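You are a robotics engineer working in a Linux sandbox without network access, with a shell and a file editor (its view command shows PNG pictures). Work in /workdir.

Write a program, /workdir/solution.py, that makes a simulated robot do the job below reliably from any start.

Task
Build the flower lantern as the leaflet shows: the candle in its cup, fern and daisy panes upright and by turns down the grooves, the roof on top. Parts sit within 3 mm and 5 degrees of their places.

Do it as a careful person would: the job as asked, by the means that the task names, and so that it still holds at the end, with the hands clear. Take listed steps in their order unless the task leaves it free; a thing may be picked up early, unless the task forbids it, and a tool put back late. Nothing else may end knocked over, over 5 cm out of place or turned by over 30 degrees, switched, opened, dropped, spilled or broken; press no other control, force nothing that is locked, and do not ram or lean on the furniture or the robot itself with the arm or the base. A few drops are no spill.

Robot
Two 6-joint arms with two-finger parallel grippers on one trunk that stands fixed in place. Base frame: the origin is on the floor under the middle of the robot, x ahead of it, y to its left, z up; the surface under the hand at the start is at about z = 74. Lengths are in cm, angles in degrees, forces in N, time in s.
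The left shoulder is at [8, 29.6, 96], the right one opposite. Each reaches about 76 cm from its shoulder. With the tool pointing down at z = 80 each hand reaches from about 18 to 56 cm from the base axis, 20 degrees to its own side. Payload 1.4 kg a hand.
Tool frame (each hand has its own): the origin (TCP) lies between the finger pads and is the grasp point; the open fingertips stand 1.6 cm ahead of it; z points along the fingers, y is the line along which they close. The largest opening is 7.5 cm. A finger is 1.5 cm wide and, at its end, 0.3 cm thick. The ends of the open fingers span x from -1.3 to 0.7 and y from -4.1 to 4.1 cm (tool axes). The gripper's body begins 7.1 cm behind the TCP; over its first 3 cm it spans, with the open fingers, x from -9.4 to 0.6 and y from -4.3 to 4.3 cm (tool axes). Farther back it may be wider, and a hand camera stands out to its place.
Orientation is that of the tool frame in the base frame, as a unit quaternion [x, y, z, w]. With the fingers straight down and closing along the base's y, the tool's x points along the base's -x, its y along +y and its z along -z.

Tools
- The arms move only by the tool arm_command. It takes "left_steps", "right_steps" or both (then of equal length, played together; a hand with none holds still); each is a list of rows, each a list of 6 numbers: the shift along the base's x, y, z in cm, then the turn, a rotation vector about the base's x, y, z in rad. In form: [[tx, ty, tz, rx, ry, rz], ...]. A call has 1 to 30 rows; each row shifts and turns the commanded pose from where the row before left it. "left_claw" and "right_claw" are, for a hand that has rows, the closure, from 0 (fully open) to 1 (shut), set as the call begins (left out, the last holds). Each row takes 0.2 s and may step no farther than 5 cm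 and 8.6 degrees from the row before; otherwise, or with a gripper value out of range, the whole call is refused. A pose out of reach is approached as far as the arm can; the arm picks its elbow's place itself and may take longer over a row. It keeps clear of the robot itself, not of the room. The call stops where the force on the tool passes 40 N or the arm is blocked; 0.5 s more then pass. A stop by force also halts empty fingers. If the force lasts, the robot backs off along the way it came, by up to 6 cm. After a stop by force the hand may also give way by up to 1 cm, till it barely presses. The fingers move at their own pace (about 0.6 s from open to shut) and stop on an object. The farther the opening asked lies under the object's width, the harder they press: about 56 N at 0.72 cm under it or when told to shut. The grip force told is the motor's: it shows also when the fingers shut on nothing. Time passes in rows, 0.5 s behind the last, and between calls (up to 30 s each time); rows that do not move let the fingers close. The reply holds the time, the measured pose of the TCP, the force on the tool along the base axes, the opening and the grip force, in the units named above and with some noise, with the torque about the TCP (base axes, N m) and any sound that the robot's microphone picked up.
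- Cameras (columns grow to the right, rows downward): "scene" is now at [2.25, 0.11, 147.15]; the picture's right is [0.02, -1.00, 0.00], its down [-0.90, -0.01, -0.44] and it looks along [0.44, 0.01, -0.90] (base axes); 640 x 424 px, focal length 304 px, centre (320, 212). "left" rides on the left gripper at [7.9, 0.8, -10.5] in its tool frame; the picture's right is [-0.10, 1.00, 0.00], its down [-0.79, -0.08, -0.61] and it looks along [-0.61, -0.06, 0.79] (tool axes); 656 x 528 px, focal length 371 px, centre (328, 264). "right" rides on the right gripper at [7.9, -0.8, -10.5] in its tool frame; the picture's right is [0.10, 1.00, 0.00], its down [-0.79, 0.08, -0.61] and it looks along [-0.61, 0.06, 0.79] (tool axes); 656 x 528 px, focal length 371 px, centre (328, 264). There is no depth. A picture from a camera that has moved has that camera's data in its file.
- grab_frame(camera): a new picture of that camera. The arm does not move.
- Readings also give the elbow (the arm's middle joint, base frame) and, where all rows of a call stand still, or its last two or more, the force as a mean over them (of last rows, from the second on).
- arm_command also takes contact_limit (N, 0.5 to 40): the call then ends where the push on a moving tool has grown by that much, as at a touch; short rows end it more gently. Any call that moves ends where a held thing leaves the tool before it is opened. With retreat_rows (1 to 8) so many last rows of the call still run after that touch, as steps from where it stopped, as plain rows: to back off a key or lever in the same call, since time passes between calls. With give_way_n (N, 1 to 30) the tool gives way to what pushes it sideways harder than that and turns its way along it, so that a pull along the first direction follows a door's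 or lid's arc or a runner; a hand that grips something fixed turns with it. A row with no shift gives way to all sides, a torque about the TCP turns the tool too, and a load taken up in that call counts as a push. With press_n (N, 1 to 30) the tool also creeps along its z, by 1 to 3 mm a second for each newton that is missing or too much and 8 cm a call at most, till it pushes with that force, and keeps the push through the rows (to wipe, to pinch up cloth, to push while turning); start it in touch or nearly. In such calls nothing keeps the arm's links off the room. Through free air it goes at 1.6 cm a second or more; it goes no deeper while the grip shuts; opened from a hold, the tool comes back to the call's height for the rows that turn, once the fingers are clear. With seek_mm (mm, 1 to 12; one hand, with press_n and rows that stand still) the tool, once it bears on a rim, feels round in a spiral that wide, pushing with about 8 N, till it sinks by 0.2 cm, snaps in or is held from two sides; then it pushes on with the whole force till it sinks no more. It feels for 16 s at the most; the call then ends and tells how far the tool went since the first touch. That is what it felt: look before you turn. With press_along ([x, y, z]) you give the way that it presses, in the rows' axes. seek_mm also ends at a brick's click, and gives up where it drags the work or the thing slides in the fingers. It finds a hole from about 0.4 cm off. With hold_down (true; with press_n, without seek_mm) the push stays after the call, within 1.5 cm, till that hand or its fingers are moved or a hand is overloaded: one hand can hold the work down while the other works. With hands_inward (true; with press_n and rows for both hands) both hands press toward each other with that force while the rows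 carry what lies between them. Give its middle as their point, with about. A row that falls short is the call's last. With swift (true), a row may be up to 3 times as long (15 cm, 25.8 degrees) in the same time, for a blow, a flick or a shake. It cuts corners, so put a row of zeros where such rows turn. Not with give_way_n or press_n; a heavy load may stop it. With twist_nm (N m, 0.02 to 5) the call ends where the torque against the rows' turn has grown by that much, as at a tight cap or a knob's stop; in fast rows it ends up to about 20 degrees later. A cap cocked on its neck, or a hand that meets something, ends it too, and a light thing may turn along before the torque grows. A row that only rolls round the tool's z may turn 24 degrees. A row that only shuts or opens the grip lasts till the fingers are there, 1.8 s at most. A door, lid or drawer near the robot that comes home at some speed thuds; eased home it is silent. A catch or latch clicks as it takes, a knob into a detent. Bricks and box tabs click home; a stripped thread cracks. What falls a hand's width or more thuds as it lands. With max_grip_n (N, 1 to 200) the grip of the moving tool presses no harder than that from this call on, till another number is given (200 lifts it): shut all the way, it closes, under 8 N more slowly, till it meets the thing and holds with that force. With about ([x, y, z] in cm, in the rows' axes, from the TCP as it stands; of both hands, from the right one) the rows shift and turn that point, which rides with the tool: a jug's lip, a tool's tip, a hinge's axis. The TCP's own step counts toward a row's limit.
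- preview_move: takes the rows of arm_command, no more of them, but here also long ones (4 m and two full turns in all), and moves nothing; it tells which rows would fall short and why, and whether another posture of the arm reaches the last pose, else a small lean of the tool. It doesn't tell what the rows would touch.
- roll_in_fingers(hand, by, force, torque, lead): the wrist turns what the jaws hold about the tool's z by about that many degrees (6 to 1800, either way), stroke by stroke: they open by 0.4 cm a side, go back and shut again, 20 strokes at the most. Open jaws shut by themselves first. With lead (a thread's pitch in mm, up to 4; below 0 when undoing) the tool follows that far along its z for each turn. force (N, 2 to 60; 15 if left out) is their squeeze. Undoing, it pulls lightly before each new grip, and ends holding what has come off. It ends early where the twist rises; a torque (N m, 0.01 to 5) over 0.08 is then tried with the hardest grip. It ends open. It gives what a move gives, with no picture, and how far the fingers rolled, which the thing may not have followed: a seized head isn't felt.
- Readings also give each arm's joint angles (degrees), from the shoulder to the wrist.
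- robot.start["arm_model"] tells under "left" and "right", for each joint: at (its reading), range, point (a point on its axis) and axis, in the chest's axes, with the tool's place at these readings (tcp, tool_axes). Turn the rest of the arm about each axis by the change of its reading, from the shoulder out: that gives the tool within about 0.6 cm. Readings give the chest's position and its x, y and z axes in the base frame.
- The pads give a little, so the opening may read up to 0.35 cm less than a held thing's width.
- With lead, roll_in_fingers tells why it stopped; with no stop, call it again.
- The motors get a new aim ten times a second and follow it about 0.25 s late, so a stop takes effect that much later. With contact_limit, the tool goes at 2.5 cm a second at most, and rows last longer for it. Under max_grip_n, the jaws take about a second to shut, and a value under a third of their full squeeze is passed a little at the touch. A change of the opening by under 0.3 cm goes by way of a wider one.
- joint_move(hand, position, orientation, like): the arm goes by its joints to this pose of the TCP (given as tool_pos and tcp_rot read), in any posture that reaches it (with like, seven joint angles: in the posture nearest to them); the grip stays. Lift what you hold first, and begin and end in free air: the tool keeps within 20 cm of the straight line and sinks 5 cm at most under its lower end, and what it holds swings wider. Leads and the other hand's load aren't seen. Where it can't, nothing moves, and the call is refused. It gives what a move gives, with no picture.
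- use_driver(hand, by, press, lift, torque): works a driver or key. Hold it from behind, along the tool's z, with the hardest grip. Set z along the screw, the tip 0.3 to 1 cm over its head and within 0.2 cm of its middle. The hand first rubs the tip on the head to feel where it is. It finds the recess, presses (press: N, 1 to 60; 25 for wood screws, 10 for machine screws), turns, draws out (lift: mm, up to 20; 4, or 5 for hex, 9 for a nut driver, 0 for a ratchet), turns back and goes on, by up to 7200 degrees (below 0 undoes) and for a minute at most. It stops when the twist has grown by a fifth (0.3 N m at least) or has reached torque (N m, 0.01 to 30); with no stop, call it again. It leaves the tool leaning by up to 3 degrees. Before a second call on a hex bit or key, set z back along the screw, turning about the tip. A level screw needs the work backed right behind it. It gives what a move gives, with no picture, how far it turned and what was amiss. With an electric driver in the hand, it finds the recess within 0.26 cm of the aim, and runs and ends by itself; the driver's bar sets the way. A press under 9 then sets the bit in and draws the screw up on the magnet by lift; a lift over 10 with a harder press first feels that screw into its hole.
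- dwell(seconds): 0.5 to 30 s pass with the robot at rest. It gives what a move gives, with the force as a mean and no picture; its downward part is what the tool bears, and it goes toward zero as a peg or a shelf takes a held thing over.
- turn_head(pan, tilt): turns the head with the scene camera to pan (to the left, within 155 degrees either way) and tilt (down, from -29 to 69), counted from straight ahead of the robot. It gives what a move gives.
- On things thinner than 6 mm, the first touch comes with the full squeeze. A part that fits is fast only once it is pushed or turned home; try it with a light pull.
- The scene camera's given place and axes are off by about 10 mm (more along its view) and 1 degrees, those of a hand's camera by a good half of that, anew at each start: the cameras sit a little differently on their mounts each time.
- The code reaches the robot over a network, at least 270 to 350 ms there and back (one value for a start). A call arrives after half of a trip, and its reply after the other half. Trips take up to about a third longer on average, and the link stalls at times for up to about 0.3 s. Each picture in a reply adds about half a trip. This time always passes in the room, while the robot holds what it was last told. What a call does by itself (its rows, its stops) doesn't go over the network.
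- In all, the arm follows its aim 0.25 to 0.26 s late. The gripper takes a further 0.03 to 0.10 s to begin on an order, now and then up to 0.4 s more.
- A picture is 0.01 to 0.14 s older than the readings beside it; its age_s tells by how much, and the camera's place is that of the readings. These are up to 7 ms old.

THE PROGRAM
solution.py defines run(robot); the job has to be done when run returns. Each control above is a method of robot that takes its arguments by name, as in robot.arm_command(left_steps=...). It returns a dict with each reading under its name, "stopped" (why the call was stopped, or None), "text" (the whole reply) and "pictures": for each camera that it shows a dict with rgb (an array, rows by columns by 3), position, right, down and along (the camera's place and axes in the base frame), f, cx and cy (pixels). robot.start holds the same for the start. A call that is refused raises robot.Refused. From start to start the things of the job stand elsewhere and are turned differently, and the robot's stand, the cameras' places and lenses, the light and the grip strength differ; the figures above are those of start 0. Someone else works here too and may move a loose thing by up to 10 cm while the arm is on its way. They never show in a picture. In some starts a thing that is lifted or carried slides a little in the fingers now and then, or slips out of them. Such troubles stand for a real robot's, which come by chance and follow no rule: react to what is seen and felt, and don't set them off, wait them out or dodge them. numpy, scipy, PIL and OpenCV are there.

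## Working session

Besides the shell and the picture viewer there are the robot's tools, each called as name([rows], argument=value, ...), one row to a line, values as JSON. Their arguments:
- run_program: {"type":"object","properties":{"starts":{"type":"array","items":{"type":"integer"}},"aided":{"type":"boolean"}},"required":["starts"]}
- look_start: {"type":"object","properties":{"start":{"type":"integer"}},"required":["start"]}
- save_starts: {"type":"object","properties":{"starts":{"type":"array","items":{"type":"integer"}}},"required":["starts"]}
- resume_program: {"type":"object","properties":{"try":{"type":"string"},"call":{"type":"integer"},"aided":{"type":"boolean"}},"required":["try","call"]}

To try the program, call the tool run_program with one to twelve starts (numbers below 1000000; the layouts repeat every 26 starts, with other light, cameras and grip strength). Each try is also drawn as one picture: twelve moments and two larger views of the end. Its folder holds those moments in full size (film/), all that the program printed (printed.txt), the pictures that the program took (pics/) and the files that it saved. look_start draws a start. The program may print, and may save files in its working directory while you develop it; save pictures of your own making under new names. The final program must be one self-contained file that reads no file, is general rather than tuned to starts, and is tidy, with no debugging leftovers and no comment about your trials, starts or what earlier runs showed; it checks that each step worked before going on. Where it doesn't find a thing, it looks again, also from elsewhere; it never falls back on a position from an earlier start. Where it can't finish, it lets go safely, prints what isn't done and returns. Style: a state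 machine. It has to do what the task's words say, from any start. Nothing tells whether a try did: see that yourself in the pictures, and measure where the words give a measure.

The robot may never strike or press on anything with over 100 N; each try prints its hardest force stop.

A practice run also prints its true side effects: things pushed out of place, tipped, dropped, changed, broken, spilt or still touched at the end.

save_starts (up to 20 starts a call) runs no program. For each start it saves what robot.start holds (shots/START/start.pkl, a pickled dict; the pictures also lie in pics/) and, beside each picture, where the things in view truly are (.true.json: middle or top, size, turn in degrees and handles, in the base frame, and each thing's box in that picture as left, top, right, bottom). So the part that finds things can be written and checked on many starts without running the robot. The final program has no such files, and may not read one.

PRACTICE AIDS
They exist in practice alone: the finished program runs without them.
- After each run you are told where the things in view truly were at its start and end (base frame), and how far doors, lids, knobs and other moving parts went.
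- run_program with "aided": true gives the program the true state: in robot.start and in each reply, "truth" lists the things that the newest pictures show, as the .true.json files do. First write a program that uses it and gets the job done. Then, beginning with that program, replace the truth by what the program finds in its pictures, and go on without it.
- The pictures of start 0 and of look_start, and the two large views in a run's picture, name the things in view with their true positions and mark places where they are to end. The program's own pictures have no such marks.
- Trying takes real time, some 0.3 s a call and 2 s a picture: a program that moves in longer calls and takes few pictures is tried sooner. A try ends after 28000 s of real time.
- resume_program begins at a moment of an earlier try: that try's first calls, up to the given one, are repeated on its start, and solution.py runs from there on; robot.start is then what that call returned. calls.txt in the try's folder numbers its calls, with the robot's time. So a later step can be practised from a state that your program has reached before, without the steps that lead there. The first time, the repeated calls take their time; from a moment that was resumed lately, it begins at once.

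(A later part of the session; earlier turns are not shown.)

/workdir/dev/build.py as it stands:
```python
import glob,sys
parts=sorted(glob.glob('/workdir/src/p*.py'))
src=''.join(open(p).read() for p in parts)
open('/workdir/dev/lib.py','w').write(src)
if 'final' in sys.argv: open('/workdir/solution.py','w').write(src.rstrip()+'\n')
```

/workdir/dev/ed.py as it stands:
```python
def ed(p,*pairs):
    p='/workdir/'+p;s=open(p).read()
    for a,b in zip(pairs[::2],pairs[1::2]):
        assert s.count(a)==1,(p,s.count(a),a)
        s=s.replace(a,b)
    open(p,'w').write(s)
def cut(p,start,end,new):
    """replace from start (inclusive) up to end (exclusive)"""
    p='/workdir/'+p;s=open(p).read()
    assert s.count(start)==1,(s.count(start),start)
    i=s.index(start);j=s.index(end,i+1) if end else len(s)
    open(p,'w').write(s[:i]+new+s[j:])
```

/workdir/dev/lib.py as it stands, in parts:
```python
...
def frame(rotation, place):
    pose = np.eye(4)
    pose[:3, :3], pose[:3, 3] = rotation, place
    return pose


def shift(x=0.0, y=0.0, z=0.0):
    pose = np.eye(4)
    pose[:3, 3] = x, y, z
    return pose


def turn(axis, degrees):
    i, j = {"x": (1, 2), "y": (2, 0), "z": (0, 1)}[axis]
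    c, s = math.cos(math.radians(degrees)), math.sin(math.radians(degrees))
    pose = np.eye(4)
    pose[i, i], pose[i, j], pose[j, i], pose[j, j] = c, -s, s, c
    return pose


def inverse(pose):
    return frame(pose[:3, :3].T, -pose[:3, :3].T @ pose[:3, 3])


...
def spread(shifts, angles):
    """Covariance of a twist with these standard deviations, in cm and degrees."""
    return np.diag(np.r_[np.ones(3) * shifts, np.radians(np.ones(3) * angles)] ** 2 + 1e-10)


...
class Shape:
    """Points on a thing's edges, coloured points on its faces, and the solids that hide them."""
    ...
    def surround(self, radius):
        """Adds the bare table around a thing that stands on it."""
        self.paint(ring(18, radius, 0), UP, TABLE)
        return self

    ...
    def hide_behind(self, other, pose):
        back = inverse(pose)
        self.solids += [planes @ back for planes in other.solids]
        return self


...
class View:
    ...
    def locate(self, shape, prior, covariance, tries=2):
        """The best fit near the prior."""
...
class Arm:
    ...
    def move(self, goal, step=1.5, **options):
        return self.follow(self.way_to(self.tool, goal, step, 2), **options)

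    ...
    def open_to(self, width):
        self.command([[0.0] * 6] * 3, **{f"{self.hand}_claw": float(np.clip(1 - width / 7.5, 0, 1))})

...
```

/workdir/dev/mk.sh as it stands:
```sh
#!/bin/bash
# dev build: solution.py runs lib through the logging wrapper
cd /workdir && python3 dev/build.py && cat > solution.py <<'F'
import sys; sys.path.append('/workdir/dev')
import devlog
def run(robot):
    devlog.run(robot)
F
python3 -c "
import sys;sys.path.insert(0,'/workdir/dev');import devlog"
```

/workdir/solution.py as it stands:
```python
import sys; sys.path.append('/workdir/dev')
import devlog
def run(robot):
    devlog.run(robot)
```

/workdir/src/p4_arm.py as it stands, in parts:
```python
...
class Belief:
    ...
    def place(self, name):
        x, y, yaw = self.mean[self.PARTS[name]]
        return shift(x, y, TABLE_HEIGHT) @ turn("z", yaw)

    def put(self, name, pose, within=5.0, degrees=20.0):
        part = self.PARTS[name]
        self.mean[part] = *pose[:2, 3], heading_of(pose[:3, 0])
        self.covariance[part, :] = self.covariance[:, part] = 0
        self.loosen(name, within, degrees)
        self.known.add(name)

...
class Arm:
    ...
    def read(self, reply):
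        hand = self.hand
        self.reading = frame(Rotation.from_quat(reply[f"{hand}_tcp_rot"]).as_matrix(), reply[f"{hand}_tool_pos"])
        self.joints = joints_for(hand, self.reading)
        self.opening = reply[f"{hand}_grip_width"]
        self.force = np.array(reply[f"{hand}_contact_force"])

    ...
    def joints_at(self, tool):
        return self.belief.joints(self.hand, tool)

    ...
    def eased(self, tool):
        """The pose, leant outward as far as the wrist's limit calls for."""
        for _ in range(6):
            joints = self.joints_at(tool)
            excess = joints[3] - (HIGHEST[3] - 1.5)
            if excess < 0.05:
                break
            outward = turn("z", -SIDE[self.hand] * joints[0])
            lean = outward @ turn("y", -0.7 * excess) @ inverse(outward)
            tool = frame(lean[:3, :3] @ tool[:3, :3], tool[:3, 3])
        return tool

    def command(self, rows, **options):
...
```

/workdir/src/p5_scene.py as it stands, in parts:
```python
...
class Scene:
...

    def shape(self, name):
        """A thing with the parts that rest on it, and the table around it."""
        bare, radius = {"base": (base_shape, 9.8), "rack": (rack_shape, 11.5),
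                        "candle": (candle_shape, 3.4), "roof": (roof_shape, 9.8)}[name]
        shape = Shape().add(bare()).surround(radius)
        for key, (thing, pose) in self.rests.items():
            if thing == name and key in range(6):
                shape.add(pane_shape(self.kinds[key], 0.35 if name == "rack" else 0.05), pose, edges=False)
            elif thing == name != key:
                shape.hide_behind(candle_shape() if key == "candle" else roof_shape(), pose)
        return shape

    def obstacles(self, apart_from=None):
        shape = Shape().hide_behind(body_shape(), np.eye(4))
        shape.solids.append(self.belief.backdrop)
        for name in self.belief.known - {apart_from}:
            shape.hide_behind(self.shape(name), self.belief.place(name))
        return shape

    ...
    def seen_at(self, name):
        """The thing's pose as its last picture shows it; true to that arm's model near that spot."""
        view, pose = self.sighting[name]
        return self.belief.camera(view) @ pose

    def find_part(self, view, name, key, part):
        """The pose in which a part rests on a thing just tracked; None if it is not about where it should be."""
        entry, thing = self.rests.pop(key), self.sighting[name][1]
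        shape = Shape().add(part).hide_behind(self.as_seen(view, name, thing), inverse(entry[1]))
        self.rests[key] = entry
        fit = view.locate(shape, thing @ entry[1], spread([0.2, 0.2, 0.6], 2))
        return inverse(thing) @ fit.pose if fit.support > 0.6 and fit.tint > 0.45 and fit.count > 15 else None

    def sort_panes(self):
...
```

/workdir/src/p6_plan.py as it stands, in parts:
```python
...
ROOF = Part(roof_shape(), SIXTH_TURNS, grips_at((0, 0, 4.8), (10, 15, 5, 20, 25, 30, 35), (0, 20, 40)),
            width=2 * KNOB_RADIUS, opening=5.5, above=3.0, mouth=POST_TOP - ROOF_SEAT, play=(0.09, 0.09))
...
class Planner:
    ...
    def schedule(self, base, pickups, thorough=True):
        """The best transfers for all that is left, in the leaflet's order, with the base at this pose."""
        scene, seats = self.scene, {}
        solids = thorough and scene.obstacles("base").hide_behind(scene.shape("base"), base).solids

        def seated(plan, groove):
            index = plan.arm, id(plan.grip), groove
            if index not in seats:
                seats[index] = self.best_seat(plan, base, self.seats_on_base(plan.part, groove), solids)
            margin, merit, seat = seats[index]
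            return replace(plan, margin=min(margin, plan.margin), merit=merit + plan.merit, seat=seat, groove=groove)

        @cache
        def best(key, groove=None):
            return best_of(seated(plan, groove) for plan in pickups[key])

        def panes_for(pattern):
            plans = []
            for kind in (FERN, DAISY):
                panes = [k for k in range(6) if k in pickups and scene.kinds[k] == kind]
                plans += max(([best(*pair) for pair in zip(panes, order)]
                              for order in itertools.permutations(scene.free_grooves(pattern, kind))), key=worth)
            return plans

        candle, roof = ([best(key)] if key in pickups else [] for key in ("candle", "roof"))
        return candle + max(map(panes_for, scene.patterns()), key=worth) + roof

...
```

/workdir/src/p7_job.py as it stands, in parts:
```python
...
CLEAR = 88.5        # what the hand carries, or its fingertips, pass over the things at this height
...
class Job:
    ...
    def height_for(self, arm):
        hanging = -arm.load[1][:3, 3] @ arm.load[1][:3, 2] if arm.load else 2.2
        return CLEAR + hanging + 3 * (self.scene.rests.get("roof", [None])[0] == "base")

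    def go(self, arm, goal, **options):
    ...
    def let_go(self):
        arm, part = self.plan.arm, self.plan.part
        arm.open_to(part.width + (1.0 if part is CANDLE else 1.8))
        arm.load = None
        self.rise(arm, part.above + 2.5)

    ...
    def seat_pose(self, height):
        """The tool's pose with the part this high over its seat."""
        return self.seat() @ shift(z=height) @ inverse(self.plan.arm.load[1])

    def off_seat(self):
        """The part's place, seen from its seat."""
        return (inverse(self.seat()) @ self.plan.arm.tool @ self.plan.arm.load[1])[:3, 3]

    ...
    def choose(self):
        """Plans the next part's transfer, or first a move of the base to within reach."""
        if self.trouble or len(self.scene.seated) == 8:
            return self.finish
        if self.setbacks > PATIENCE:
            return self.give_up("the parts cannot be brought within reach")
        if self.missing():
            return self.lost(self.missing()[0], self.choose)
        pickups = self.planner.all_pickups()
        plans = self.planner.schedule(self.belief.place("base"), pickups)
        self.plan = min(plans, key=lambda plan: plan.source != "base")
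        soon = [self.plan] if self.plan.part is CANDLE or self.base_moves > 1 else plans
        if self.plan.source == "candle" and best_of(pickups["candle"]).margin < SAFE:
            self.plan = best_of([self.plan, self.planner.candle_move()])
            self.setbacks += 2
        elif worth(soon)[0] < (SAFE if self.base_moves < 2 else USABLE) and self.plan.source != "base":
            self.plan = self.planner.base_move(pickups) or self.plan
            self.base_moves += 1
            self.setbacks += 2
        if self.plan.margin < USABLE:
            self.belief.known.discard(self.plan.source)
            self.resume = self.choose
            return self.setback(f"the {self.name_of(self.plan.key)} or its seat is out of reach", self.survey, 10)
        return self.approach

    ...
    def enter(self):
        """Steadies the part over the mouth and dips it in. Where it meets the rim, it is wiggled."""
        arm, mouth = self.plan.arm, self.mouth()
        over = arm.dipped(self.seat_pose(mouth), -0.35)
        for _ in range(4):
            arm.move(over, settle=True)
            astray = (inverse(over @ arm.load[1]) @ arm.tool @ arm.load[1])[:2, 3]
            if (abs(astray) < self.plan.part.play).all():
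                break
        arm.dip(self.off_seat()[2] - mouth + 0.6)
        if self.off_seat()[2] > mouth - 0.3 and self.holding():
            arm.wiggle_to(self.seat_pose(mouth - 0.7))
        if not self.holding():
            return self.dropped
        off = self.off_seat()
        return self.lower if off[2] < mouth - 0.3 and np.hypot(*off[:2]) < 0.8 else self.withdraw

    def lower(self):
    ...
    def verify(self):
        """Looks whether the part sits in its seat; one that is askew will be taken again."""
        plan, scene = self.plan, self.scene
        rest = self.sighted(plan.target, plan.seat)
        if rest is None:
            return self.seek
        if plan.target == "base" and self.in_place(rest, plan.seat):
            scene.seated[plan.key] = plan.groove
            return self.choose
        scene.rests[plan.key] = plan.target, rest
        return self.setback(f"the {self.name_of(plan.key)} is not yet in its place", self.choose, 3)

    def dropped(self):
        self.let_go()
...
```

```bash
cd /workdir; awk '/PLAN roof/{p=1} p' runs/025_start30/log.txt | cut -c1-130 | head -90
```

```text
PLAN roof right key roof groove None tilt 10 margin 6.0
APPROACH call 216 t704 real1654
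  [91] track r roof s0.80 t0.98 n135 -3.7 -0.3 -2.5 -0.2 0.7 0.0
  [92] track r roof s0.83 t0.96 n152 -2.2 -0.1 -1.8 -0.2 0.6 0.0
GRASP call 222 t728 real1677
  [93] track r roof s0.81 t0.93 n158 -1.2 0.3 -1.2 -0.2 0.3 -0.0
  [94] take r  s0.86 t0.98 n133 1.0 0.0 -0.1 -0.0 -0.0 -0.1
LIFT call 227 t740 real1692
    TRUE lantern roof [33.6, -17.9, 78.8] y-90.0 t0
CARRY call 228 t745 real1696
    TRUE lantern roof [43.5, -5.3, 90.5] y-90.0 t1
    move True True [ 0.3  0.  -6.9 -0.7  0.6  0. ] sag [ 0.7  1.4  6.5  0.5 -0.9  0. ]
  [95] check_load r  s0.74 t1.00 n133 -0.0 0.1 0.2 0.1 -0.2 -0.0
  [96] track r base s0.70 t0.88 n133 -0.1 0.8 -0.9 0.2 -0.1 0.3
LINE_UP call 230 t750 real1708
   off line_up -2.9 -149.5 33.1 -0.2 1.0 -0.2 F [ 0.  0. -1.] w 2.46
    TRUE lantern roof [36.0, 7.5, 90.4] y-89.0 t1
    TRUE lantern roof [36.0, 7.7, 87.9] y-89.0 t0
    move True True [-0.2  0.7 -5.3 -0.1  0.  -0. ] sag [ 1.5  1.2  9.8  0.7 -0.8 -0. ]
    TRUE lantern roof [36.0, 7.4, 88.4] y-89.0 t0
ENTER call 233 t767 real1730
    TRUE lantern roof [36.2, 7.6, 88.0] y-90.0 t1
   off enter 1.3 0.5 10.7 0.1 -0.3 0.1 F [-3. -3. -3.] w 2.46
    TRUE lantern roof [36.2, 7.6, 87.6] y-90.0 t0
   off enter 1.0 0.0 6.5 0.1 0.0 -0.0 F [-1.  0.  1.] w 2.46
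    TRUE lantern roof [36.2, 7.6, 87.4] y-90.0 t0
   off enter 1.3 0.3 4.7 0.3 -0.3 -0.1 F [ 1.  0. -1.] w 2.46
WITHDRAW call 236 t778 real1746
    TRUE lantern roof [36.2, 7.6, 91.2] y-90.0 t0
CARRY call 237 t780 real1749
    TRUE lantern roof [43.3, -5.1, 91.2] y-90.0 t1
  [97] check_load r  s0.73 t1.00 n133 0.1 0.1 0.0 0.1 -0.2 0.2
  [98] track r base s0.70 t0.87 n129 0.6 0.4 -0.9 0.3 -0.1 0.1
LINE_UP call 239 t785 real1760
   off line_up -3.0 -147.5 40.3 0.5 0.4 -0.2 F [-4. -2. -3.] w 2.46
    TRUE lantern roof [36.2, 7.6, 90.9] y-90.0 t1
ENTER call 241 t798 real1775
    TRUE lantern roof [36.0, 7.5, 88.2] y-89.0 t0
   off enter 1.3 0.0 8.2 0.0 -0.3 -0.1 F [-3. -3. -3.] w 2.46
   off enter 1.0 0.5 6.4 0.1 -0.2 0.1 F [-1.  0. -2.] w 2.46
   off enter 1.9 0.8 4.3 0.2 -0.5 0.1 F [ 2.  3. -0.] w 2.46
WITHDRAW call 245 t812 real1801
    TRUE lantern roof [36.2, 7.8, 91.2] y-89.0 t1
CARRY call 246 t814 real1805
    TRUE lantern roof [43.5, -5.1, 91.3] y-89.0 t1
  [99] check_load r  s0.72 t1.00 n133 0.1 0.1 0.0 0.0 -0.1 0.1
  [100] track r base s0.69 t0.87 n135 0.8 0.5 -0.8 0.2 -0.1 0.1
LINE_UP call 248 t819 real1815
   off line_up -1.1 -149.3 41.3 0.5 0.2 0.2 F [-1. -1. -2.] w 2.46
    TRUE lantern roof [36.1, 7.8, 91.7] y-90.0 t1
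    move True True [ 0.7  1.1  6.2  0.3 -0.6 -0.1] sag [ 0.9  0.9  4.   0.4 -0.6 -0.1]
    move True True [-0.1  0.2 -4.8 -0.2 -0.  -0.1] sag [ 0.9  0.7  8.1  0.6 -0.6  0.1]
    TRUE lantern roof [35.9, 7.6, 88.8] y-90.0 t0
    move True True [-1.  -0.8  3.6  0.   0.   0. ] sag [ 1.8  1.4  5.1  0.6 -0.6  0. ]
ENTER call 251 t836 real1837
    move True True [ 0.1 -0.7 -4.7 -0.1 -0.   0. ] sag [ 1.7  2.   9.1  0.7 -0.6  0. ]
   off enter 0.4 -0.4 5.8 0.0 -0.3 0.0 F [-2. -1. -2.] w 2.46
   off enter 0.0 0.1 4.4 -0.1 -0.1 0.1 F [-1. -2. -3.] w 2.46
   off enter 0.2 -0.1 5.1 0.2 -0.2 0.0 F [-4. -5. -2.] w 2.46
WITHDRAW call 254 t847 real1853
CARRY call 255 t849 real1857
    TRUE lantern roof [43.5, -5.1, 91.5] y-90.0 t0
  [101] check_load r  s0.75 t1.00 n132 0.2 0.0 -0.0 0.1 -0.2 0.1
  [102] track r base s0.72 t0.90 n132 -0.4 0.4 -0.8 0.2 -0.1 0.2
LINE_UP call 257 t853 real1867
   off line_up -1.7 -146.8 42.6 0.4 0.3 -0.1 F [-4. -3. -3.] w 2.46
    TRUE lantern roof [36.3, 7.6, 91.8] y-90.0 t1
    move True True [ 2.5  0.4  6.7  0.8 -0.9 -0.1] sag [ 0.2  0.7  1.2 -0.  -0.2  0.1]
    move True True [-0.7 -0.  -3.2 -0.3  0.4  0.3] sag [ 0.8  0.7  4.1  0.2 -0.4 -0.1]
    TRUE lantern roof [36.0, 7.5, 88.0] y-90.0 t0
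    move True True [-0.4 -0.3 -3.5 -0.1  0.2 -0.3] sag [ 1.1  0.9  7.   0.3 -0.6  0.1]
ENTER call 260 t870 real1888
    move True True [ 0.4  0.7 -3.5 -0.2  0.1 -0. ] sag [ 0.8  0.3 10.1  0.5 -0.7  0.1]
   off enter 1.2 0.6 6.9 0.0 -0.2 -0.0 F [ 2.  3. -2.] w 2.46
   off enter 0.9 0.6 4.8 0.1 -0.1 -0.2 F [ 1.  2. -2.] w 2.46
   off enter 0.3 2.3 4.3 0.3 -0.5 -0.0 F [-1. -2. -2.] w 2.46
WITHDRAW call 263 t881 real1905
    TRUE lantern roof [36.0, 7.5, 91.1] y-89.0 t0
CARRY call 264 t883 real1908
    move True True [-0.6 -0.1  2.6 -0.   0.2  0. ] sag [ 1.4  0.4  7.9  0.5 -0.9  0.1]
  [103] check_load r  s0.74 t1.00 n132 -0.0 0.1 -0.0 0.1 0.0 0.1
  [104] track r base s0.68 t0.87 n138 1.3 0.1 -0.5 0.2 -0.1 -0.1
LINE_UP call 266 t887 real1918
   off line_up -3.7 -148.1 42.9 0.1 0.4 0.2 F [ 1.  2. -2.] w 2.46
    TRUE lantern roof [35.8, 6.8, 90.0] y-90.0 t3
    move True True [ -4.3  -6.9 -12.   -2.2   1.5   0.2] sag [ 1.5  2.  10.6  0.9 -0.9 -0. ]
    TRUE lantern roof [36.2, 7.6, 88.7] y-90.0 t0
    move True True [-1.3  0.1  2.8  0.1 -0.2  0.1] sag [ 2.6  1.9  8.2  0.8 -0.8 -0.1]
    TRUE lantern roof [36.4, 7.6, 88.7] y-90.0 t0
    move True True [ 0.9  0.   3.2  0.2 -0.3  0.1] sag [ 1.9  1.8  5.4  0.7 -0.5 -0.2]
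```

```bash
cd /workdir; for r in runs/02[0-6]_*; do awk -v r=$r '/PLAN roof/{p=1;t=$9} p&&/off enter/{e=e" "$5} p&&/off lower/{x=$3;y=$4;z=$5} END{if(p)print r,"tilt",t,"final",x,y,z,"| enter",e}' $r/log.txt; done | cut -c6-150
```

```text
020_start13 tilt 10 final 0.1 0.9 1.6 | enter  9.1 6.9 1.6
020_start14 tilt 10 final 1.0 1.1 2.4 | enter  10.8 2.7 2.7
020_start20 tilt 10 final -0.3 0.6 2.5 | enter  9.6 4.1 3.0
020_start23 tilt 30 final -1.3 1.0 1.6 | enter  10.1 5.7 2.1
021_start17 tilt 10 final -0.3 0.1 3.5 | enter  10.5 2.7 2.7
021_start18 tilt 10 final -0.1 0.3 0.5 | enter  10.4 3.1 3.1
021_start21 tilt 10 final 1.9 0.8 2.4 | enter  12.5 3.0 3.0
021_start24 tilt 20 final 2.1 -0.2 3.8 | enter  10.8 4.4 3.6
024_start22 tilt 10 final 0.8 0.8 1.6 | enter  10.3 4.3 1.6
024_start25 tilt 10 final -0.1 1.2 2.8 | enter  11.2 2.5 2.5
024_start31 tilt 10 final 0.0 0.7 1.9 | enter  10.1 2.8 2.8
024_start33 tilt 10 final 0.4 0.1 1.6 | enter  10.7 4.9 2.0
024_start34 tilt 15 final 1.8 1.2 2.0 | enter  9.9 6.3 2.2
024_start41 tilt 10 final 0.4 0.5 1.7 | enter  10.2 1.7 1.7
025_start26 tilt 10 final 0.9 1.4 1.8 | enter  10.2 6.1 1.8
025_start27 tilt 10 final 0.9 1.1 1.5 | enter  10.5 5.9 2.2
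025_start30 tilt 10 final 0.8 1.3 4.3 | enter  10.7 6.5 4.7 8.2 6.4 4.3 5.8 4.4 5.1 6.9 4.8 4.3 4.9 3.6 3.6
025_start35 tilt 10 final -1.0 -0.3 0.4 | enter  9.7 3.9 3.9
025_start38 tilt 10 final 0.8 1.3 2.1 | enter  10.3 4.7 2.8
025_start49 tilt 30 final 1.9 0.5 1.6 | enter  10.5 5.1 3.2
025_start57 tilt 10 final -0.2 0.6 2.3 | enter  11.0 3.0 3.0
026_start29 tilt 20 final 0.5 1.2 2.7 | enter  8.4 7.2 3.4
026_start32 tilt 20 final -1.0 0.3 1.1 | enter  12.0 5.8 1.1
026_start36 tilt 20 final 0.6 -0.3 1.9 | enter  12.2 4.7 1.9
026_start45 tilt 10 final 0.4 -0.1 2.8 | enter  11.3 3.0 3.0
026_start67 tilt 10 final 0.8 -0.1 2.5 | enter  10.7 2.2 2.2
026_start71 tilt 10 final 0.6 0.8 2.9 | enter  11.0 2.7 2.7awk: fatal: cannot open file `runs/022_start25/log.txt' for reading: No such file or directory
awk: fatal: cannot open file `runs/023_start25/log.txt' for reading: No such file or directory
```

```bash
cd /workdir; python3 - <<'E'
import glob,re,numpy as np
R={'candle':[],'pane':[],'roof':[]}
for f in sorted(glob.glob('runs/02[0-6]_*/log.txt')):
    k=None;z=None
    for l in open(f):
        if l.startswith('PLAN'): w=l.split();k=w[4] if w[4] in R else 'pane';z=None
        if 'off lower' in l: z=[float(x) for x in l.split()[2:5]]
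        if l.startswith('VERIFY') and z: R[k].append(z)
for k,v in R.items():
    v=np.array(v);print(k,len(v),v.mean(0).round(1),v.std(0).round(1),np.sort(v[:,2])[[0,1,2,-5,-4,-3,-2,-1]])
E
grep -l "not yet in its place" runs/*/log.txt | tr '\n' ' '; grep -h "not yet in its place" runs/*/log.txt | sort | uniq -c; grep -c "PLAN base .* key [0-9rc]" runs/*/log.txt | grep -v ":0"
```

```text
candle 32 [-0.2  0.2  0.5] [0.9 0.6 0.6] [-0.3 -0.3 -0.2  1.   1.2  1.7  1.7  2. ]
pane 169 [-0.2 -0.2  0.2] [0.6 0.6 1. ] [-1.1 -1.1 -1.1  2.7  3.   4.1  4.7  4.8]
roof 27 [0.5 0.6 2.1] [0.9 0.5 0.9] [0.4 0.5 1.1 2.8 2.9 3.5 3.8 4.3]
runs/020_start13/log.txt       1 The candle is not yet in its place.
runs/020_start13/log.txt:1
```

```bash
cd /workdir; grep -l "slipped" runs/*/log.txt runs/*/printed.txt; f=$(grep -l "slipped" runs/*/log.txt | head -1); grep -B14 -A6 "slipped" $f | cut -c1-150; ls runs | wc -l; ls runs | sed 's/.*start//' | sort -n | uniq -c | awk '{printf "%s:%s ",$2,$1}'
```

```text
runs/018_start5/log.txt
runs/018_start5/printed.txt
CHOOSE call 193 t507 real811
PLAN roof right key roof groove None tilt 10 margin 6.0
APPROACH call 193 t507 real813
  [86] track r roof s0.81 t0.98 n130 -0.2 -3.5 -0.5 -0.4 0.4 -0.1
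  [87] track r roof s0.81 t0.98 n137 -0.5 -1.7 -0.6 -0.3 0.4 -0.0
GRASP call 198 t520 real829
  [88] track r roof s0.77 t0.97 n143 -0.5 -0.8 -0.6 -0.3 0.2 -0.0
LIFT call 202 t529 real840
    TRUE lantern roof [33.7, -37.3, 79.0] y0.0 t1
CARRY call 203 t531 real842
    STOP 204 stopped in row 8 (right hand): the held thing left the tool; the commanded pose is now the measured one
    TRUE lantern roof [33.5, -37.5, 76.7] y2.0 t0
    move False True [ -20.3 -105.7    3.4    0.1    0.3   -5.2] sag [ 1.6 -1.5  1.8  0.  -0.3  0.1]
DROPPED call 204 t534 real844
The roof has slipped out of the fingers.
VERIFY call 206 t537 real847
  [89] track r base s0.73 t0.89 n151 0.9 1.7 1.5 0.1 0.1 0.0
  [90] find_part r base s0.34 t0.18 n187 0.6 0.9 11.2 -0.9 0.2 -0.5
  [91] track r base s0.79 t0.90 n124 0.1 1.4 1.9 0.3 -0.1 0.2
  [92] find_part r base s0.33 t0.10 n170 1.3 2.7 3.6 3.1 3.3 1.6
  [93] track r base s0.77 t0.88 n122 -1.3 -1.6 -0.1 0.0 0.3 -0.0
80
0:1 1:8 2:4 3:3 4:7 5:2 6:1 7:2 8:1 9:4 10:1 11:2 12:1 13:1 14:1 15:2 16:1 17:1 18:1 19:1 20:2 21:1 22:2 23:2 24:1 25:4 26:1 27:1 28:1 29:2 30:1 31:1 32:2 33:1 34:1 35:1 36:2 37:1 38:1 41:1 45:2 49:1 57:1 67:1 71:1 
```

```bash
cd /workdir/dev; export OMP_NUM_THREADS=1 OPENBLAS_NUM_THREADS=1; cat > e1.py <<'E'
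from ed import *
ed('src/p7_job.py','''        off = self.off_seat()
        return self.lower if off[2] < mouth - 0.3 and np.hypot(*off[:2]) < 0.8 else self.withdraw
''','''        # The roof's short way in is hard to feel, but it is safe on the posts until the camera tells.
        off, doubt = self.off_seat(), 0.15 + 0.1 * self.misses if self.plan.part is ROOF else 0
        return self.lower if off[2] < mouth - 0.3 + doubt and np.hypot(*off[:2]) < 0.8 else self.withdraw
''')
E
python3 e1.py; cd ..; bash dev/mk.sh; cat > dev/hook.py <<'E'
import os,types
S=int(os.getcwd().split('start')[-1].split('/')[0]) if 'start' in os.getcwd() else -1
print('HOOKED',S,os.getcwd())
done=set()
def once(k):
    if k in done: return False
    done.add(k);print('HOOK',k);return True
def patch(name,pre):
    f=getattr(job,name)
    def g():
        r=pre()
        return r or f()
    g.__name__=name;setattr(job,name,g)
def fake(name,dx,dy,yaw):
    P=job.belief.PARTS[name];job.belief.mean[P]+=[dx,dy,yaw]
def askew():
    if job.plan.part is lib.ROOF and once('askew'):
        a=job.plan.arm;a.move(lib.shift(0.3,0.45,0)@job.seat_pose(1.2),settle=True);a.move(lib.shift(0.3,0.45,0)@job.seat_pose(0.3),.25);job.let_go();return job.verify
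def drop(part,h,n=0):
    def pre():
        if job.plan.part is part and len(job.scene.seated)>=n and once('drop'+str(id(part))):
            a=job.plan.arm;a.move(lib.shift(z=h)@a.tool);w=a.opening;a.open_to(w+1.2);a.open_to(0)
    return pre
def moved(name,part,n,*d):
    def pre():
        if job.plan.part is part and len(job.scene.seated)>=n and once(f'moved{name}{n}'): fake(name,*d)
    return pre
if S==105: patch('enter',askew);patch('carry',moved('base',lib.PANE,2,4,-6,15));patch('approach',moved('rack',lib.PANE,3,-5,6,20))
if S==108: patch('enter',askew);patch('carry',moved('base',lib.ROOF,7,-3,7,-20));patch('carry',moved('base',lib.CANDLE,0,6,6,10))
if S==109: patch('carry',drop(lib.CANDLE,7));patch('carry',drop(lib.PANE,0.1,1))
if S==110: patch('carry',drop(lib.CANDLE,3));patch('carry',drop(lib.PANE,7,2))
if S==116: patch('approach',moved('roof',lib.ROOF,7,5,6,20));patch('carry',moved('base',lib.PANE,5,2,1,5));patch('carry',drop(lib.ROOF,8))
E
```

```text
(no output)
```

run_program(starts=[105,108,109,110,116], aided=true)

```text
start 105: the program ran to its end; ended at 792 s after 337 calls; force stops 0; side effects: none; picture: runs/027_start105/film.png
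truly, at the start (base frame, cm): lantern base middle [38.9, -0.2, 79.6], turned 169.0 degrees; battery candle middle [27.9, -14.5, 77.2], turned 106.0 degrees; fern pane middle [28.7, 26.2, 79.6], turned -98.0 degrees; daisy pane middle [27.9, 18.3, 79.6], turned -98.0 degrees; fern pane middle [34.0, 17.4, 79.6], turned -98.0 degrees; daisy pane middle [35.2, 25.3, 79.6], turned -98.0 degrees; fern pane middle [41.0, 24.5, 79.6], turned -98.0 degrees; daisy pane middle [39.9, 16.5, 79.6], turned -98.0 degrees; lantern roof middle [40.7, -21.6, 76.7], turned 95.0 degrees; pane stand middle [34.4, 21.4, 75.2], turned -98.0 degrees; letter k block middle [31.0, 46.0, 75.2], turned -85.0 degrees; letter a block middle [38.0, 46.0, 75.2], turned -87.0 degrees; leaflet middle [59.7, 3.0, 87.3], turned -90.0 degrees; locking wedge middle [31.0, 52.5, 75.0], turned -90.0 degrees; letter s block middle [38.5, 52.5, 75.2], turned -95.0 degrees; daisy block middle [45.6, 50.5, 75.2], turned -88.0 degrees
truly, at the end (base frame, cm): lantern base middle [38.9, -0.2, 79.6], turned 169.0 degrees; battery candle middle [38.9, -0.3, 78.6], turned 126.0 degrees; fern pane middle [37.8, -5.8, 80.4], turned 169.0 degrees; fern pane middle [34.5, 3.5, 80.4], turned -132.0 degrees; daisy pane middle [33.4, -2.0, 80.4], turned 109.0 degrees; fern pane middle [44.3, 1.7, 80.4], turned 109.0 degrees; daisy pane middle [40.0, 5.4, 80.4], turned -11.0 degrees; lantern roof middle [39.3, 0.3, 87.7], turned 109.0 degrees; letter k block middle [31.0, 46.0, 75.2], turned -85.0 degrees; locking wedge middle [31.0, 52.5, 75.0], turned -90.0 degrees; letter a block middle [38.0, 46.0, 75.2], turned -87.0 degrees; letter s block middle [38.5, 52.5, 75.2], turned -95.0 degrees; daisy block middle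 [45.6, 50.5, 75.2], turned -88.0 degrees; corrugated card middle [19.4, -72.5, 75.4], turned -90.0 degrees; white blotter middle [27.6, -72.5, 75.3], turned -90.0 degrees; pane stand middle [34.4, 21.4, 75.2], turned -98.0 degrees
The fern pane has shifted in the fingers.
The fern pane is not yet in its place.
The base is not where it was.
The rack is not where it was.
The roof is not yet in its place.
The roof or its seat is out of reach.
The roof or its seat is out of reach.
The roof or its seat is out of reach.
Not done, as the roof or its seat is out of reach. Not in place: roof.
maxrss 340

start 108: the program ran to its end; ended at 1116 s after 424 calls; force stops 0; side effects: none; picture: runs/027_start108/film.png
truly, at the start (base frame, cm): lantern base middle [36.2, 7.7, 79.6], turned -90.0 degrees; battery candle middle [24.1, -4.3, 77.2], turned 134.0 degrees; fern pane middle [28.4, 35.3, 79.6], turned -123.0 degrees; daisy pane middle [24.2, 28.5, 79.6], turned -123.0 degrees; fern pane middle [29.4, 25.1, 79.6], turned -123.0 degrees; daisy pane middle [33.8, 31.7, 79.6], turned -123.0 degrees; fern pane middle [38.7, 28.5, 79.6], turned -123.0 degrees; daisy pane middle [34.3, 21.8, 79.6], turned -123.0 degrees; lantern roof middle [33.8, -17.7, 76.7], turned -90.0 degrees; pane stand middle [31.5, 28.5, 75.2], turned -123.0 degrees; letter a block middle [33.0, 51.0, 75.2], turned -87.0 degrees; letter k block middle [26.0, 51.0, 75.2], turned -85.0 degrees; leaflet middle [54.7, 8.0, 87.3], turned -90.0 degrees; daisy block middle [40.6, 55.5, 75.2], turned -88.0 degrees; letter s block middle [33.5, 57.5, 75.2], turned -95.0 degrees; locking wedge middle [26.0, 57.5, 75.0], turned -90.0 degrees
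truly, at the end (base frame, cm): lantern base middle [36.2, 7.7, 79.6], turned -90.0 degrees; fern pane middle [30.4, 7.8, 80.4], turned 91.0 degrees; daisy pane middle [33.3, 2.8, 80.4], turned 151.0 degrees; lantern roof middle [36.8, 8.2, 87.7], turned -90.0 degrees; letter k block middle [26.0, 51.0, 75.2], turned -85.0 degrees; locking wedge middle [26.0, 57.5, 75.0], turned -90.0 degrees; letter a block middle [33.0, 51.0, 75.2], turned -87.0 degrees; letter s block middle [33.5, 57.5, 75.2], turned -95.0 degrees; pane stand middle [31.4, 28.5, 75.2], turned -123.0 degrees; daisy block middle [40.6, 55.5, 75.2], turned -88.0 degrees; white blotter middle [22.6, -67.5, 75.3], turned -90.0 degrees; corrugated card middle [14.4, -67.5, 75.4], turned -90.0 degrees; felt pad middle [30.8, -67.5, 75.4], turned -90.0 degrees; top board middle [39.0, -67.5, 75.8], turned -90.0 degrees; type chase middle [35.0, 72.0, 74.7], turned -90.0 degrees
The base is not where it was.
The base is not where it was.
The roof is not yet in its place.
The base is not where it was.
The base is not where it was.
The base is not where it was.
The base is not where it was.
The base is not where it was.
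The base is not where it was.
The base is not where it was.
The base is not where it was.
The base is not where it was.
The base is not where it was.
The base is not where it was.
The base is not where it was.
The base is not where it was.
The base is not where it was.
The base is not where it was.
The base is not where it was.
The base is not where it was.
The base is not where it was.
The base is not where it was.
The base is not where it was.
The base is not where it was.
The base is not where it was.
The base is not where it was.
The base is not where it was.
The base is not where it was.
The base is not where it was.
The base is not where it was.
The base is not where it was.
The base is not where it was.
The base is not where it was.
The base is not where it was.
The base is not where it was.
The base is not where it was.
The base is not where it was.
The base is not where it was.
The base is not where it was.
Not done, as the base is not where it was. Not in place: roof.
maxrss 331

start 109: the program ran to its end; ended at 327 s after 131 calls; force stops 0; side effects: none; picture: runs/027_start109/film.png
truly, at the start (base frame, cm): lantern base middle [35.3, -10.6, 79.6], turned -174.0 degrees; battery candle middle [32.8, -25.7, 77.2], turned -21.0 degrees; fern pane middle [31.6, 15.0, 79.6], turned -92.0 degrees; daisy pane middle [31.6, 7.0, 79.6], turned -92.0 degrees; fern pane middle [37.8, 6.8, 79.6], turned -92.0 degrees; daisy pane middle [38.1, 14.8, 79.6], turned -92.0 degrees; fern pane middle [44.0, 14.6, 79.6], turned -92.0 degrees; daisy pane middle [43.7, 6.6, 79.6], turned -92.0 degrees; lantern roof middle [33.9, -37.4, 76.7], turned 0.0 degrees; locking wedge middle [31.0, 37.5, 75.0], turned -90.0 degrees; letter s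 block middle [38.5, 37.5, 75.2], turned -95.0 degrees; letter k block middle [31.0, 31.0, 75.2], turned -85.0 degrees; type chase middle [40.0, 52.0, 74.7], turned -90.0 degrees; letter a block middle [38.0, 31.0, 75.2], turned -87.0 degrees; daisy block middle [45.6, 35.5, 75.2], turned -88.0 degrees; leaflet middle [59.7, -12.0, 87.3], turned -90.0 degrees
truly, at the end (base frame, cm): lantern base middle [35.3, -10.6, 79.6], turned -174.0 degrees; battery candle middle [37.9, -23.8, 75.9], turned -70.0 degrees; fern pane middle [31.6, 15.0, 79.6], turned -92.0 degrees; daisy pane middle [31.6, 7.0, 79.6], turned -92.0 degrees; fern pane middle [37.8, 6.8, 79.6], turned -92.0 degrees; daisy pane middle [38.1, 14.8, 79.6], turned -92.0 degrees; fern pane middle [44.0, 14.6, 79.6], turned -92.0 degrees; daisy pane middle [43.7, 6.6, 79.6], turned -92.0 degrees; lantern roof middle [33.9, -37.4, 76.7], turned 0.0 degrees; locking wedge middle [31.0, 37.5, 75.0], turned -90.0 degrees; letter k block middle [31.0, 31.0, 75.2], turned -85.0 degrees; letter s block middle [38.5, 37.5, 75.2], turned -95.0 degrees; type chase middle [40.0, 52.0, 74.7], turned -90.0 degrees; letter a block middle [38.0, 31.0, 75.2], turned -87.0 degrees; daisy block middle [45.6, 35.5, 75.2], turned -88.0 degrees; leaflet middle [59.7, 52.0, 87.3], turned -90.0 degrees
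The candle has slipped out of the fingers.
The candle is not where it was.
The candle is nowhere to be seen.
The candle is nowhere to be seen.
Not done, as the candle is nowhere to be seen. Not in place: candle, daisy pane, fern pane, fern pane, daisy pane, daisy pane, fern pane, ro
maxrss 299

start 110: the program ran to its end; ended at 336 s after 128 calls; force stops 0; side effects: none; picture: runs/027_start110/film.png
truly, at the start (base frame, cm): lantern base middle [38.6, 7.8, 79.6], turned -112.0 degrees; battery candle middle [30.6, -15.4, 77.2], turned -125.0 degrees; fern pane middle [36.5, 34.6, 79.6], turned -83.0 degrees; daisy pane middle [37.8, 26.7, 79.6], turned -83.0 degrees; fern pane middle [44.0, 27.5, 79.6], turned -83.0 degrees; daisy pane middle [43.0, 35.4, 79.6], turned -83.0 degrees; fern pane middle [48.8, 36.2, 79.6], turned -83.0 degrees; daisy pane middle [49.9, 28.2, 79.6], turned -83.0 degrees; lantern roof middle [43.4, -17.0, 76.7], turned -89.0 degrees; pane stand middle [43.3, 31.4, 75.2], turned -83.0 degrees; letter k block middle [36.0, 51.0, 75.2], turned -85.0 degrees; letter a block middle [43.0, 51.0, 75.2], turned -87.0 degrees; locking wedge middle [36.0, 57.5, 75.0], turned -90.0 degrees; letter s block middle [43.5, 57.5, 75.2], turned -95.0 degrees; leaflet middle [64.1, 6.5, 87.3], turned -90.0 degrees; daisy block middle [50.6, 55.5, 75.2], turned -88.0 degrees
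truly, at the end (base frame, cm): lantern base middle [38.6, 7.8, 79.6], turned -112.0 degrees; battery candle middle [27.1, -8.6, 75.9], turned -152.0 degrees; fern pane middle [36.5, 34.6, 79.6], turned -83.0 degrees; daisy pane middle [37.8, 26.7, 79.6], turned -83.0 degrees; fern pane middle [44.0, 27.5, 79.6], turned -83.0 degrees; daisy pane middle [43.0, 35.4, 79.6], turned -83.0 degrees; fern pane middle [48.8, 36.2, 79.6], turned -83.0 degrees; daisy pane middle [49.9, 28.2, 79.6], turned -83.0 degrees; lantern roof middle [43.4, -17.0, 76.7], turned -89.0 degrees; corrugated card middle [24.4, -67.5, 75.4], turned -90.0 degrees; white blotter middle [32.6, -67.5, 75.3], turned -90.0 degrees; pane stand middle [43.3, 31.4, 75.2], turned -83.0 degrees; felt pad middle [40.8, -67.5, 75.4], turned -90.0 degrees; daisy block middle [50.6, 55.5, 75.2], turned -88.0 degrees
The candle has slipped out of the fingers.
The candle is not where it was.
The candle is nowhere to be seen.
The candle is nowhere to be seen.
Not done, as the candle is nowhere to be seen. Not in place: candle, fern pane, daisy pane, daisy pane, fern pane, fern pane, daisy pane, ro
maxrss 295

start 116: the program ran to its end; ended at 658 s after 283 calls; force stops 0; side effects: none; picture: runs/027_start116/film.png
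truly, at the start (base frame, cm): lantern base middle [38.9, -4.8, 79.6], turned -104.0 degrees; battery candle middle [24.9, -12.0, 77.2], turned -134.0 degrees; fern pane middle [28.7, 26.3, 79.6], turned -94.0 degrees; daisy pane middle [28.4, 18.3, 79.6], turned -94.0 degrees; fern pane middle [34.6, 17.9, 79.6], turned -94.0 degrees; daisy pane middle [35.1, 25.9, 79.6], turned -94.0 degrees; fern pane middle [41.0, 25.5, 79.6], turned -94.0 degrees; daisy pane middle [40.5, 17.5, 79.6], turned -94.0 degrees; lantern roof middle [36.4, -25.7, 76.7], turned -89.0 degrees; pane stand middle [34.7, 21.9, 75.2], turned -94.0 degrees; letter k block middle [31.0, 41.0, 75.2], turned -85.0 degrees; letter a block middle [38.0, 41.0, 75.2], turned -87.0 degrees; locking wedge middle [31.0, 47.5, 75.0], turned -90.0 degrees; letter s block middle [38.5, 47.5, 75.2], turned -95.0 degrees; daisy block middle [45.6, 45.5, 75.2], turned -88.0 degrees; leaflet middle [59.7, -2.0, 87.3], turned -90.0 degrees
truly, at the end (base frame, cm): lantern base middle [38.9, -4.8, 79.6], turned -104.0 degrees; battery candle middle [39.0, -4.8, 78.6], turned -135.0 degrees; fern pane middle [33.4, -3.4, 80.4], turned -104.0 degrees; fern pane middle [40.4, -10.3, 80.4], turned -165.0 degrees; daisy pane middle [37.4, 0.8, 80.4], turned 16.0 degrees; fern pane middle [43.0, -0.7, 80.4], turned -44.0 degrees; daisy pane middle [34.9, -8.9, 80.4], turned -44.0 degrees; lantern roof middle [38.9, -4.8, 87.3], turned -104.0 degrees; locking wedge middle [31.0, 47.5, 75.0], turned -90.0 degrees; letter k block middle [31.0, 41.0, 75.2], turned -85.0 degrees; letter a block middle [38.0, 41.0, 75.2], turned -87.0 degrees; letter s block middle [38.5, 47.5, 75.2], turned -95.0 degrees; daisy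 block middle [45.6, 45.5, 75.2], turned -88.0 degrees; type chase middle [40.0, 62.0, 74.7], turned -90.0 degrees; pane stand middle [34.4, 21.9, 75.2], turned -94.0 degrees; corrugated card middle [19.4, -77.5, 75.4], turned -90.0 degrees
The roof is not where it was.
The roof has slipped out of the fingers.
The roof is not where it was.
The lantern is built.
maxrss 332
```

```bash
cd /workdir/dev; python3 sumry.py 018_ 019_ 02 | grep -E "^0|slide" | awk '/^0/{r=$1;next}{z=substr($5,2)+0; if(z<-2.5)print r,$2,$4,$5,$6}' | awk '{a[$1]=a[$1]" "$2":"$4} END{for(k in a)print k,a[k]}' | sort; grep -n -B12 -A3 "has shifted" ../runs/027_start105/log.txt | cut -c1-140
```

```text
018_start5  pane:z-3.2
019_start19  pane:z-3.8
019_start23  pane:z-4.4
020_start13  pane:z-3.8
020_start14  pane:z-3.5 pane:z-6.3
020_start23  pane:z-5.6 pane:z-6.3
021_start17  pane:z-4.8
021_start18  pane:z-3.3
021_start21  pane:z-4.6 pane:z-5.7
021_start22  pane:z-8.0
021_start25  pane:z-6.0
024_start25  pane:z-2.7
025_start26  pane:z-5.1
025_start27  pane:z-5.1
025_start49  pane:z-12.0 pane:z-10.3
025_start57  pane:z-5.1
026_start32  pane:z-6.4 pane:z-6.2
026_start71  pane:z-7.1 pane:z-6.9
027_start105  pane:z-6.2 pane:z-2.9
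112-  [44] track l rack s0.82 t0.76 n120 -0.7 -0.7 -0.4 0.0 -0.2 -0.0
113-GRASP call 82 t194 real248
114-  [45] track l rack s0.78 t0.76 n139 -1.2 -0.0 -0.7 0.1 -0.1 -0.1
115-    TRUE fern pane [33.8, 17.4, 79.6] y-98.0 t0
116-  [46] take l  s0.54 t0.00 n134 -2.5 0.6 0.9 0.4 0.3 -0.4
117-LIFT call 87 t202 real259
118-    TRUE fern pane [33.8, 17.4, 82.1] y-98.0 t0
119-CARRY call 88 t204 real262
120-HOOK movedbase2
121-    TRUE fern pane [38.6, -5.2, 83.4] y5.0 t10
122-    move True True [-45.4  60.4 -85.8  12.3   9.1   0.1] sag [-2.9 -2.9  0.1 -0.3  0.7  0.2]
123-  [47] check_load l  s0.43 t0.00 n134 1.6 -0.0 -1.7 -0.1 -1.0 0.1
124:The fern pane has shifted in the fingers.
125-PUT_BACK call 91 t212 real278
126-CARRY call 91 t212 real278
127-    TRUE fern pane [33.4, 17.1, 91.9] y-98.0 t1
```

```bash
cd /workdir/dev; export OMP_NUM_THREADS=1 OPENBLAS_NUM_THREADS=1; cat > e1.py <<'E'
from ed import *
ed('src/p4_arm.py','''        """The pose, leant outward as far as the wrist's limit calls for."""
        for _ in range(6):
            joints = self.joints_at(tool)
            excess = joints[3] - (HIGHEST[3] - 1.5)
            if excess < 0.05:
                break
            outward = turn("z", -SIDE[self.hand] * joints[0])
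            lean = outward @ turn("y", -0.7 * excess) @ inverse(outward)
            tool = frame(lean[:3, :3] @ tool[:3, :3], tool[:3, 3])
        return tool
''','''        """The pose, leant outward as far as the wrist's limit calls for, and drawn in to the arm's length."""
        for _ in range(100):
            joints = self.joints_at(tool)
            excess, outward = joints[3] - (HIGHEST[3] - 1.5), turn("z", -SIDE[self.hand] * joints[0])
            if excess > 0.05:
                lean = outward @ turn("y", -0.7 * excess) @ inverse(outward)
                tool = frame(lean[:3, :3] @ tool[:3, :3], tool[:3, 3])
            elif joints[2] < LOWEST[2]:
                tool = shift(*-0.2 * outward[:3, 0]) @ tool
            else:
                break
        return tool
''')
ed('src/p5_scene.py','''        shape = Shape().add(bare()).surround(radius)
''','''        shape = Shape().add(bare(), self.stance(name)).surround(radius)
''','''    def shape(self, name):
''','''    def stance(self, name):
        """How a thing is raised and tipped at its place."""
        thing, pose = self.rests.get(name, (None, None))
        return pose if thing == name else np.eye(4)

    def stand_alone(self, name, pose):
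        """Has a part that rests in this pose followed as a thing of its own."""
        self.belief.put(name, pose, 0.6, 4)
        self.rests[name] = name, inverse(self.belief.place(name)) @ pose

    def shape(self, name):
''','''    def obstacles(self, apart_from=None):
''','''    def obstacles(self, *apart_from):
''','self.belief.known - {apart_from}','self.belief.known.difference(apart_from)',
'''        fit = view.locate(shape, thing @ entry[1], spread([0.2, 0.2, 0.6], 2))
        return inverse(thing) @ fit.pose if fit.support > 0.6 and fit.tint > 0.45 and fit.count > 15 else None
''','''        for covariance in [spread([0.2, 0.2, 0.6], 2)] + [spread([1.2, 1.2, 0.8], [5, 5, 15])] * 2 * (key == "roof"):
            fit = view.locate(shape, thing @ entry[1], covariance)
            if fit.support > 0.6 and fit.tint > 0.45 and fit.count > 15:
                return inverse(thing) @ fit.pose
        return None
''')
ed('src/p6_plan.py','scene.obstacles("base").hide_behind(scene.shape("base"), base)','scene.obstacles("base", "roof").hide_behind(scene.shape("base"), base)')
ed('src/p7_job.py','''        return CLEAR + hanging + 3 * (self.scene.rests.get("roof", [None])[0] == "base")
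''','''        roof_is_up = "roof" in self.scene.rests and self.scene.rests["roof"][1][2, 3] > 5
        return CLEAR + hanging + 3 * roof_is_up
''','''        scene.rests[plan.key] = plan.target, rest
        return''','''        scene.rests[plan.key] = plan.target, rest
        if plan.part is ROOF:
            scene.stand_alone("roof", scene.seen_at("base") @ rest)
        return''')
E
python3 e1.py; cd ..; bash dev/mk.sh; cd dev; python3 - <<'E'
s=open('hook.py').read();s=s[:s.index('if S==105')]
s+='''
def askew2(dx,dy,h):
    def pre():
        if job.plan.part is lib.ROOF and once('askew'):
            a=job.plan.arm;a.move(lib.shift(dx,dy,0)@job.seat_pose(1.2),settle=True);a.move(lib.shift(dx,dy,0)@job.seat_pose(h),.25);job.let_go();return job.verify
    return pre
if S==105: patch('enter',askew2(.3,.45,.3));patch('carry',moved('base',lib.PANE,2,4,-6,15))
if S==108: patch('enter',askew2(-1.3,1.0,.9))
if S==109: patch('carry',drop(lib.PANE,0.1,1))
if S==110: patch('carry',drop(lib.PANE,7,2))
if S==116: patch('carry',drop(lib.PANE,3,4))
if S==117: patch('carry',drop(lib.PANE,9,1))
'''
open('hook.py','w').write(s)
E
```

```text
(no output)
```

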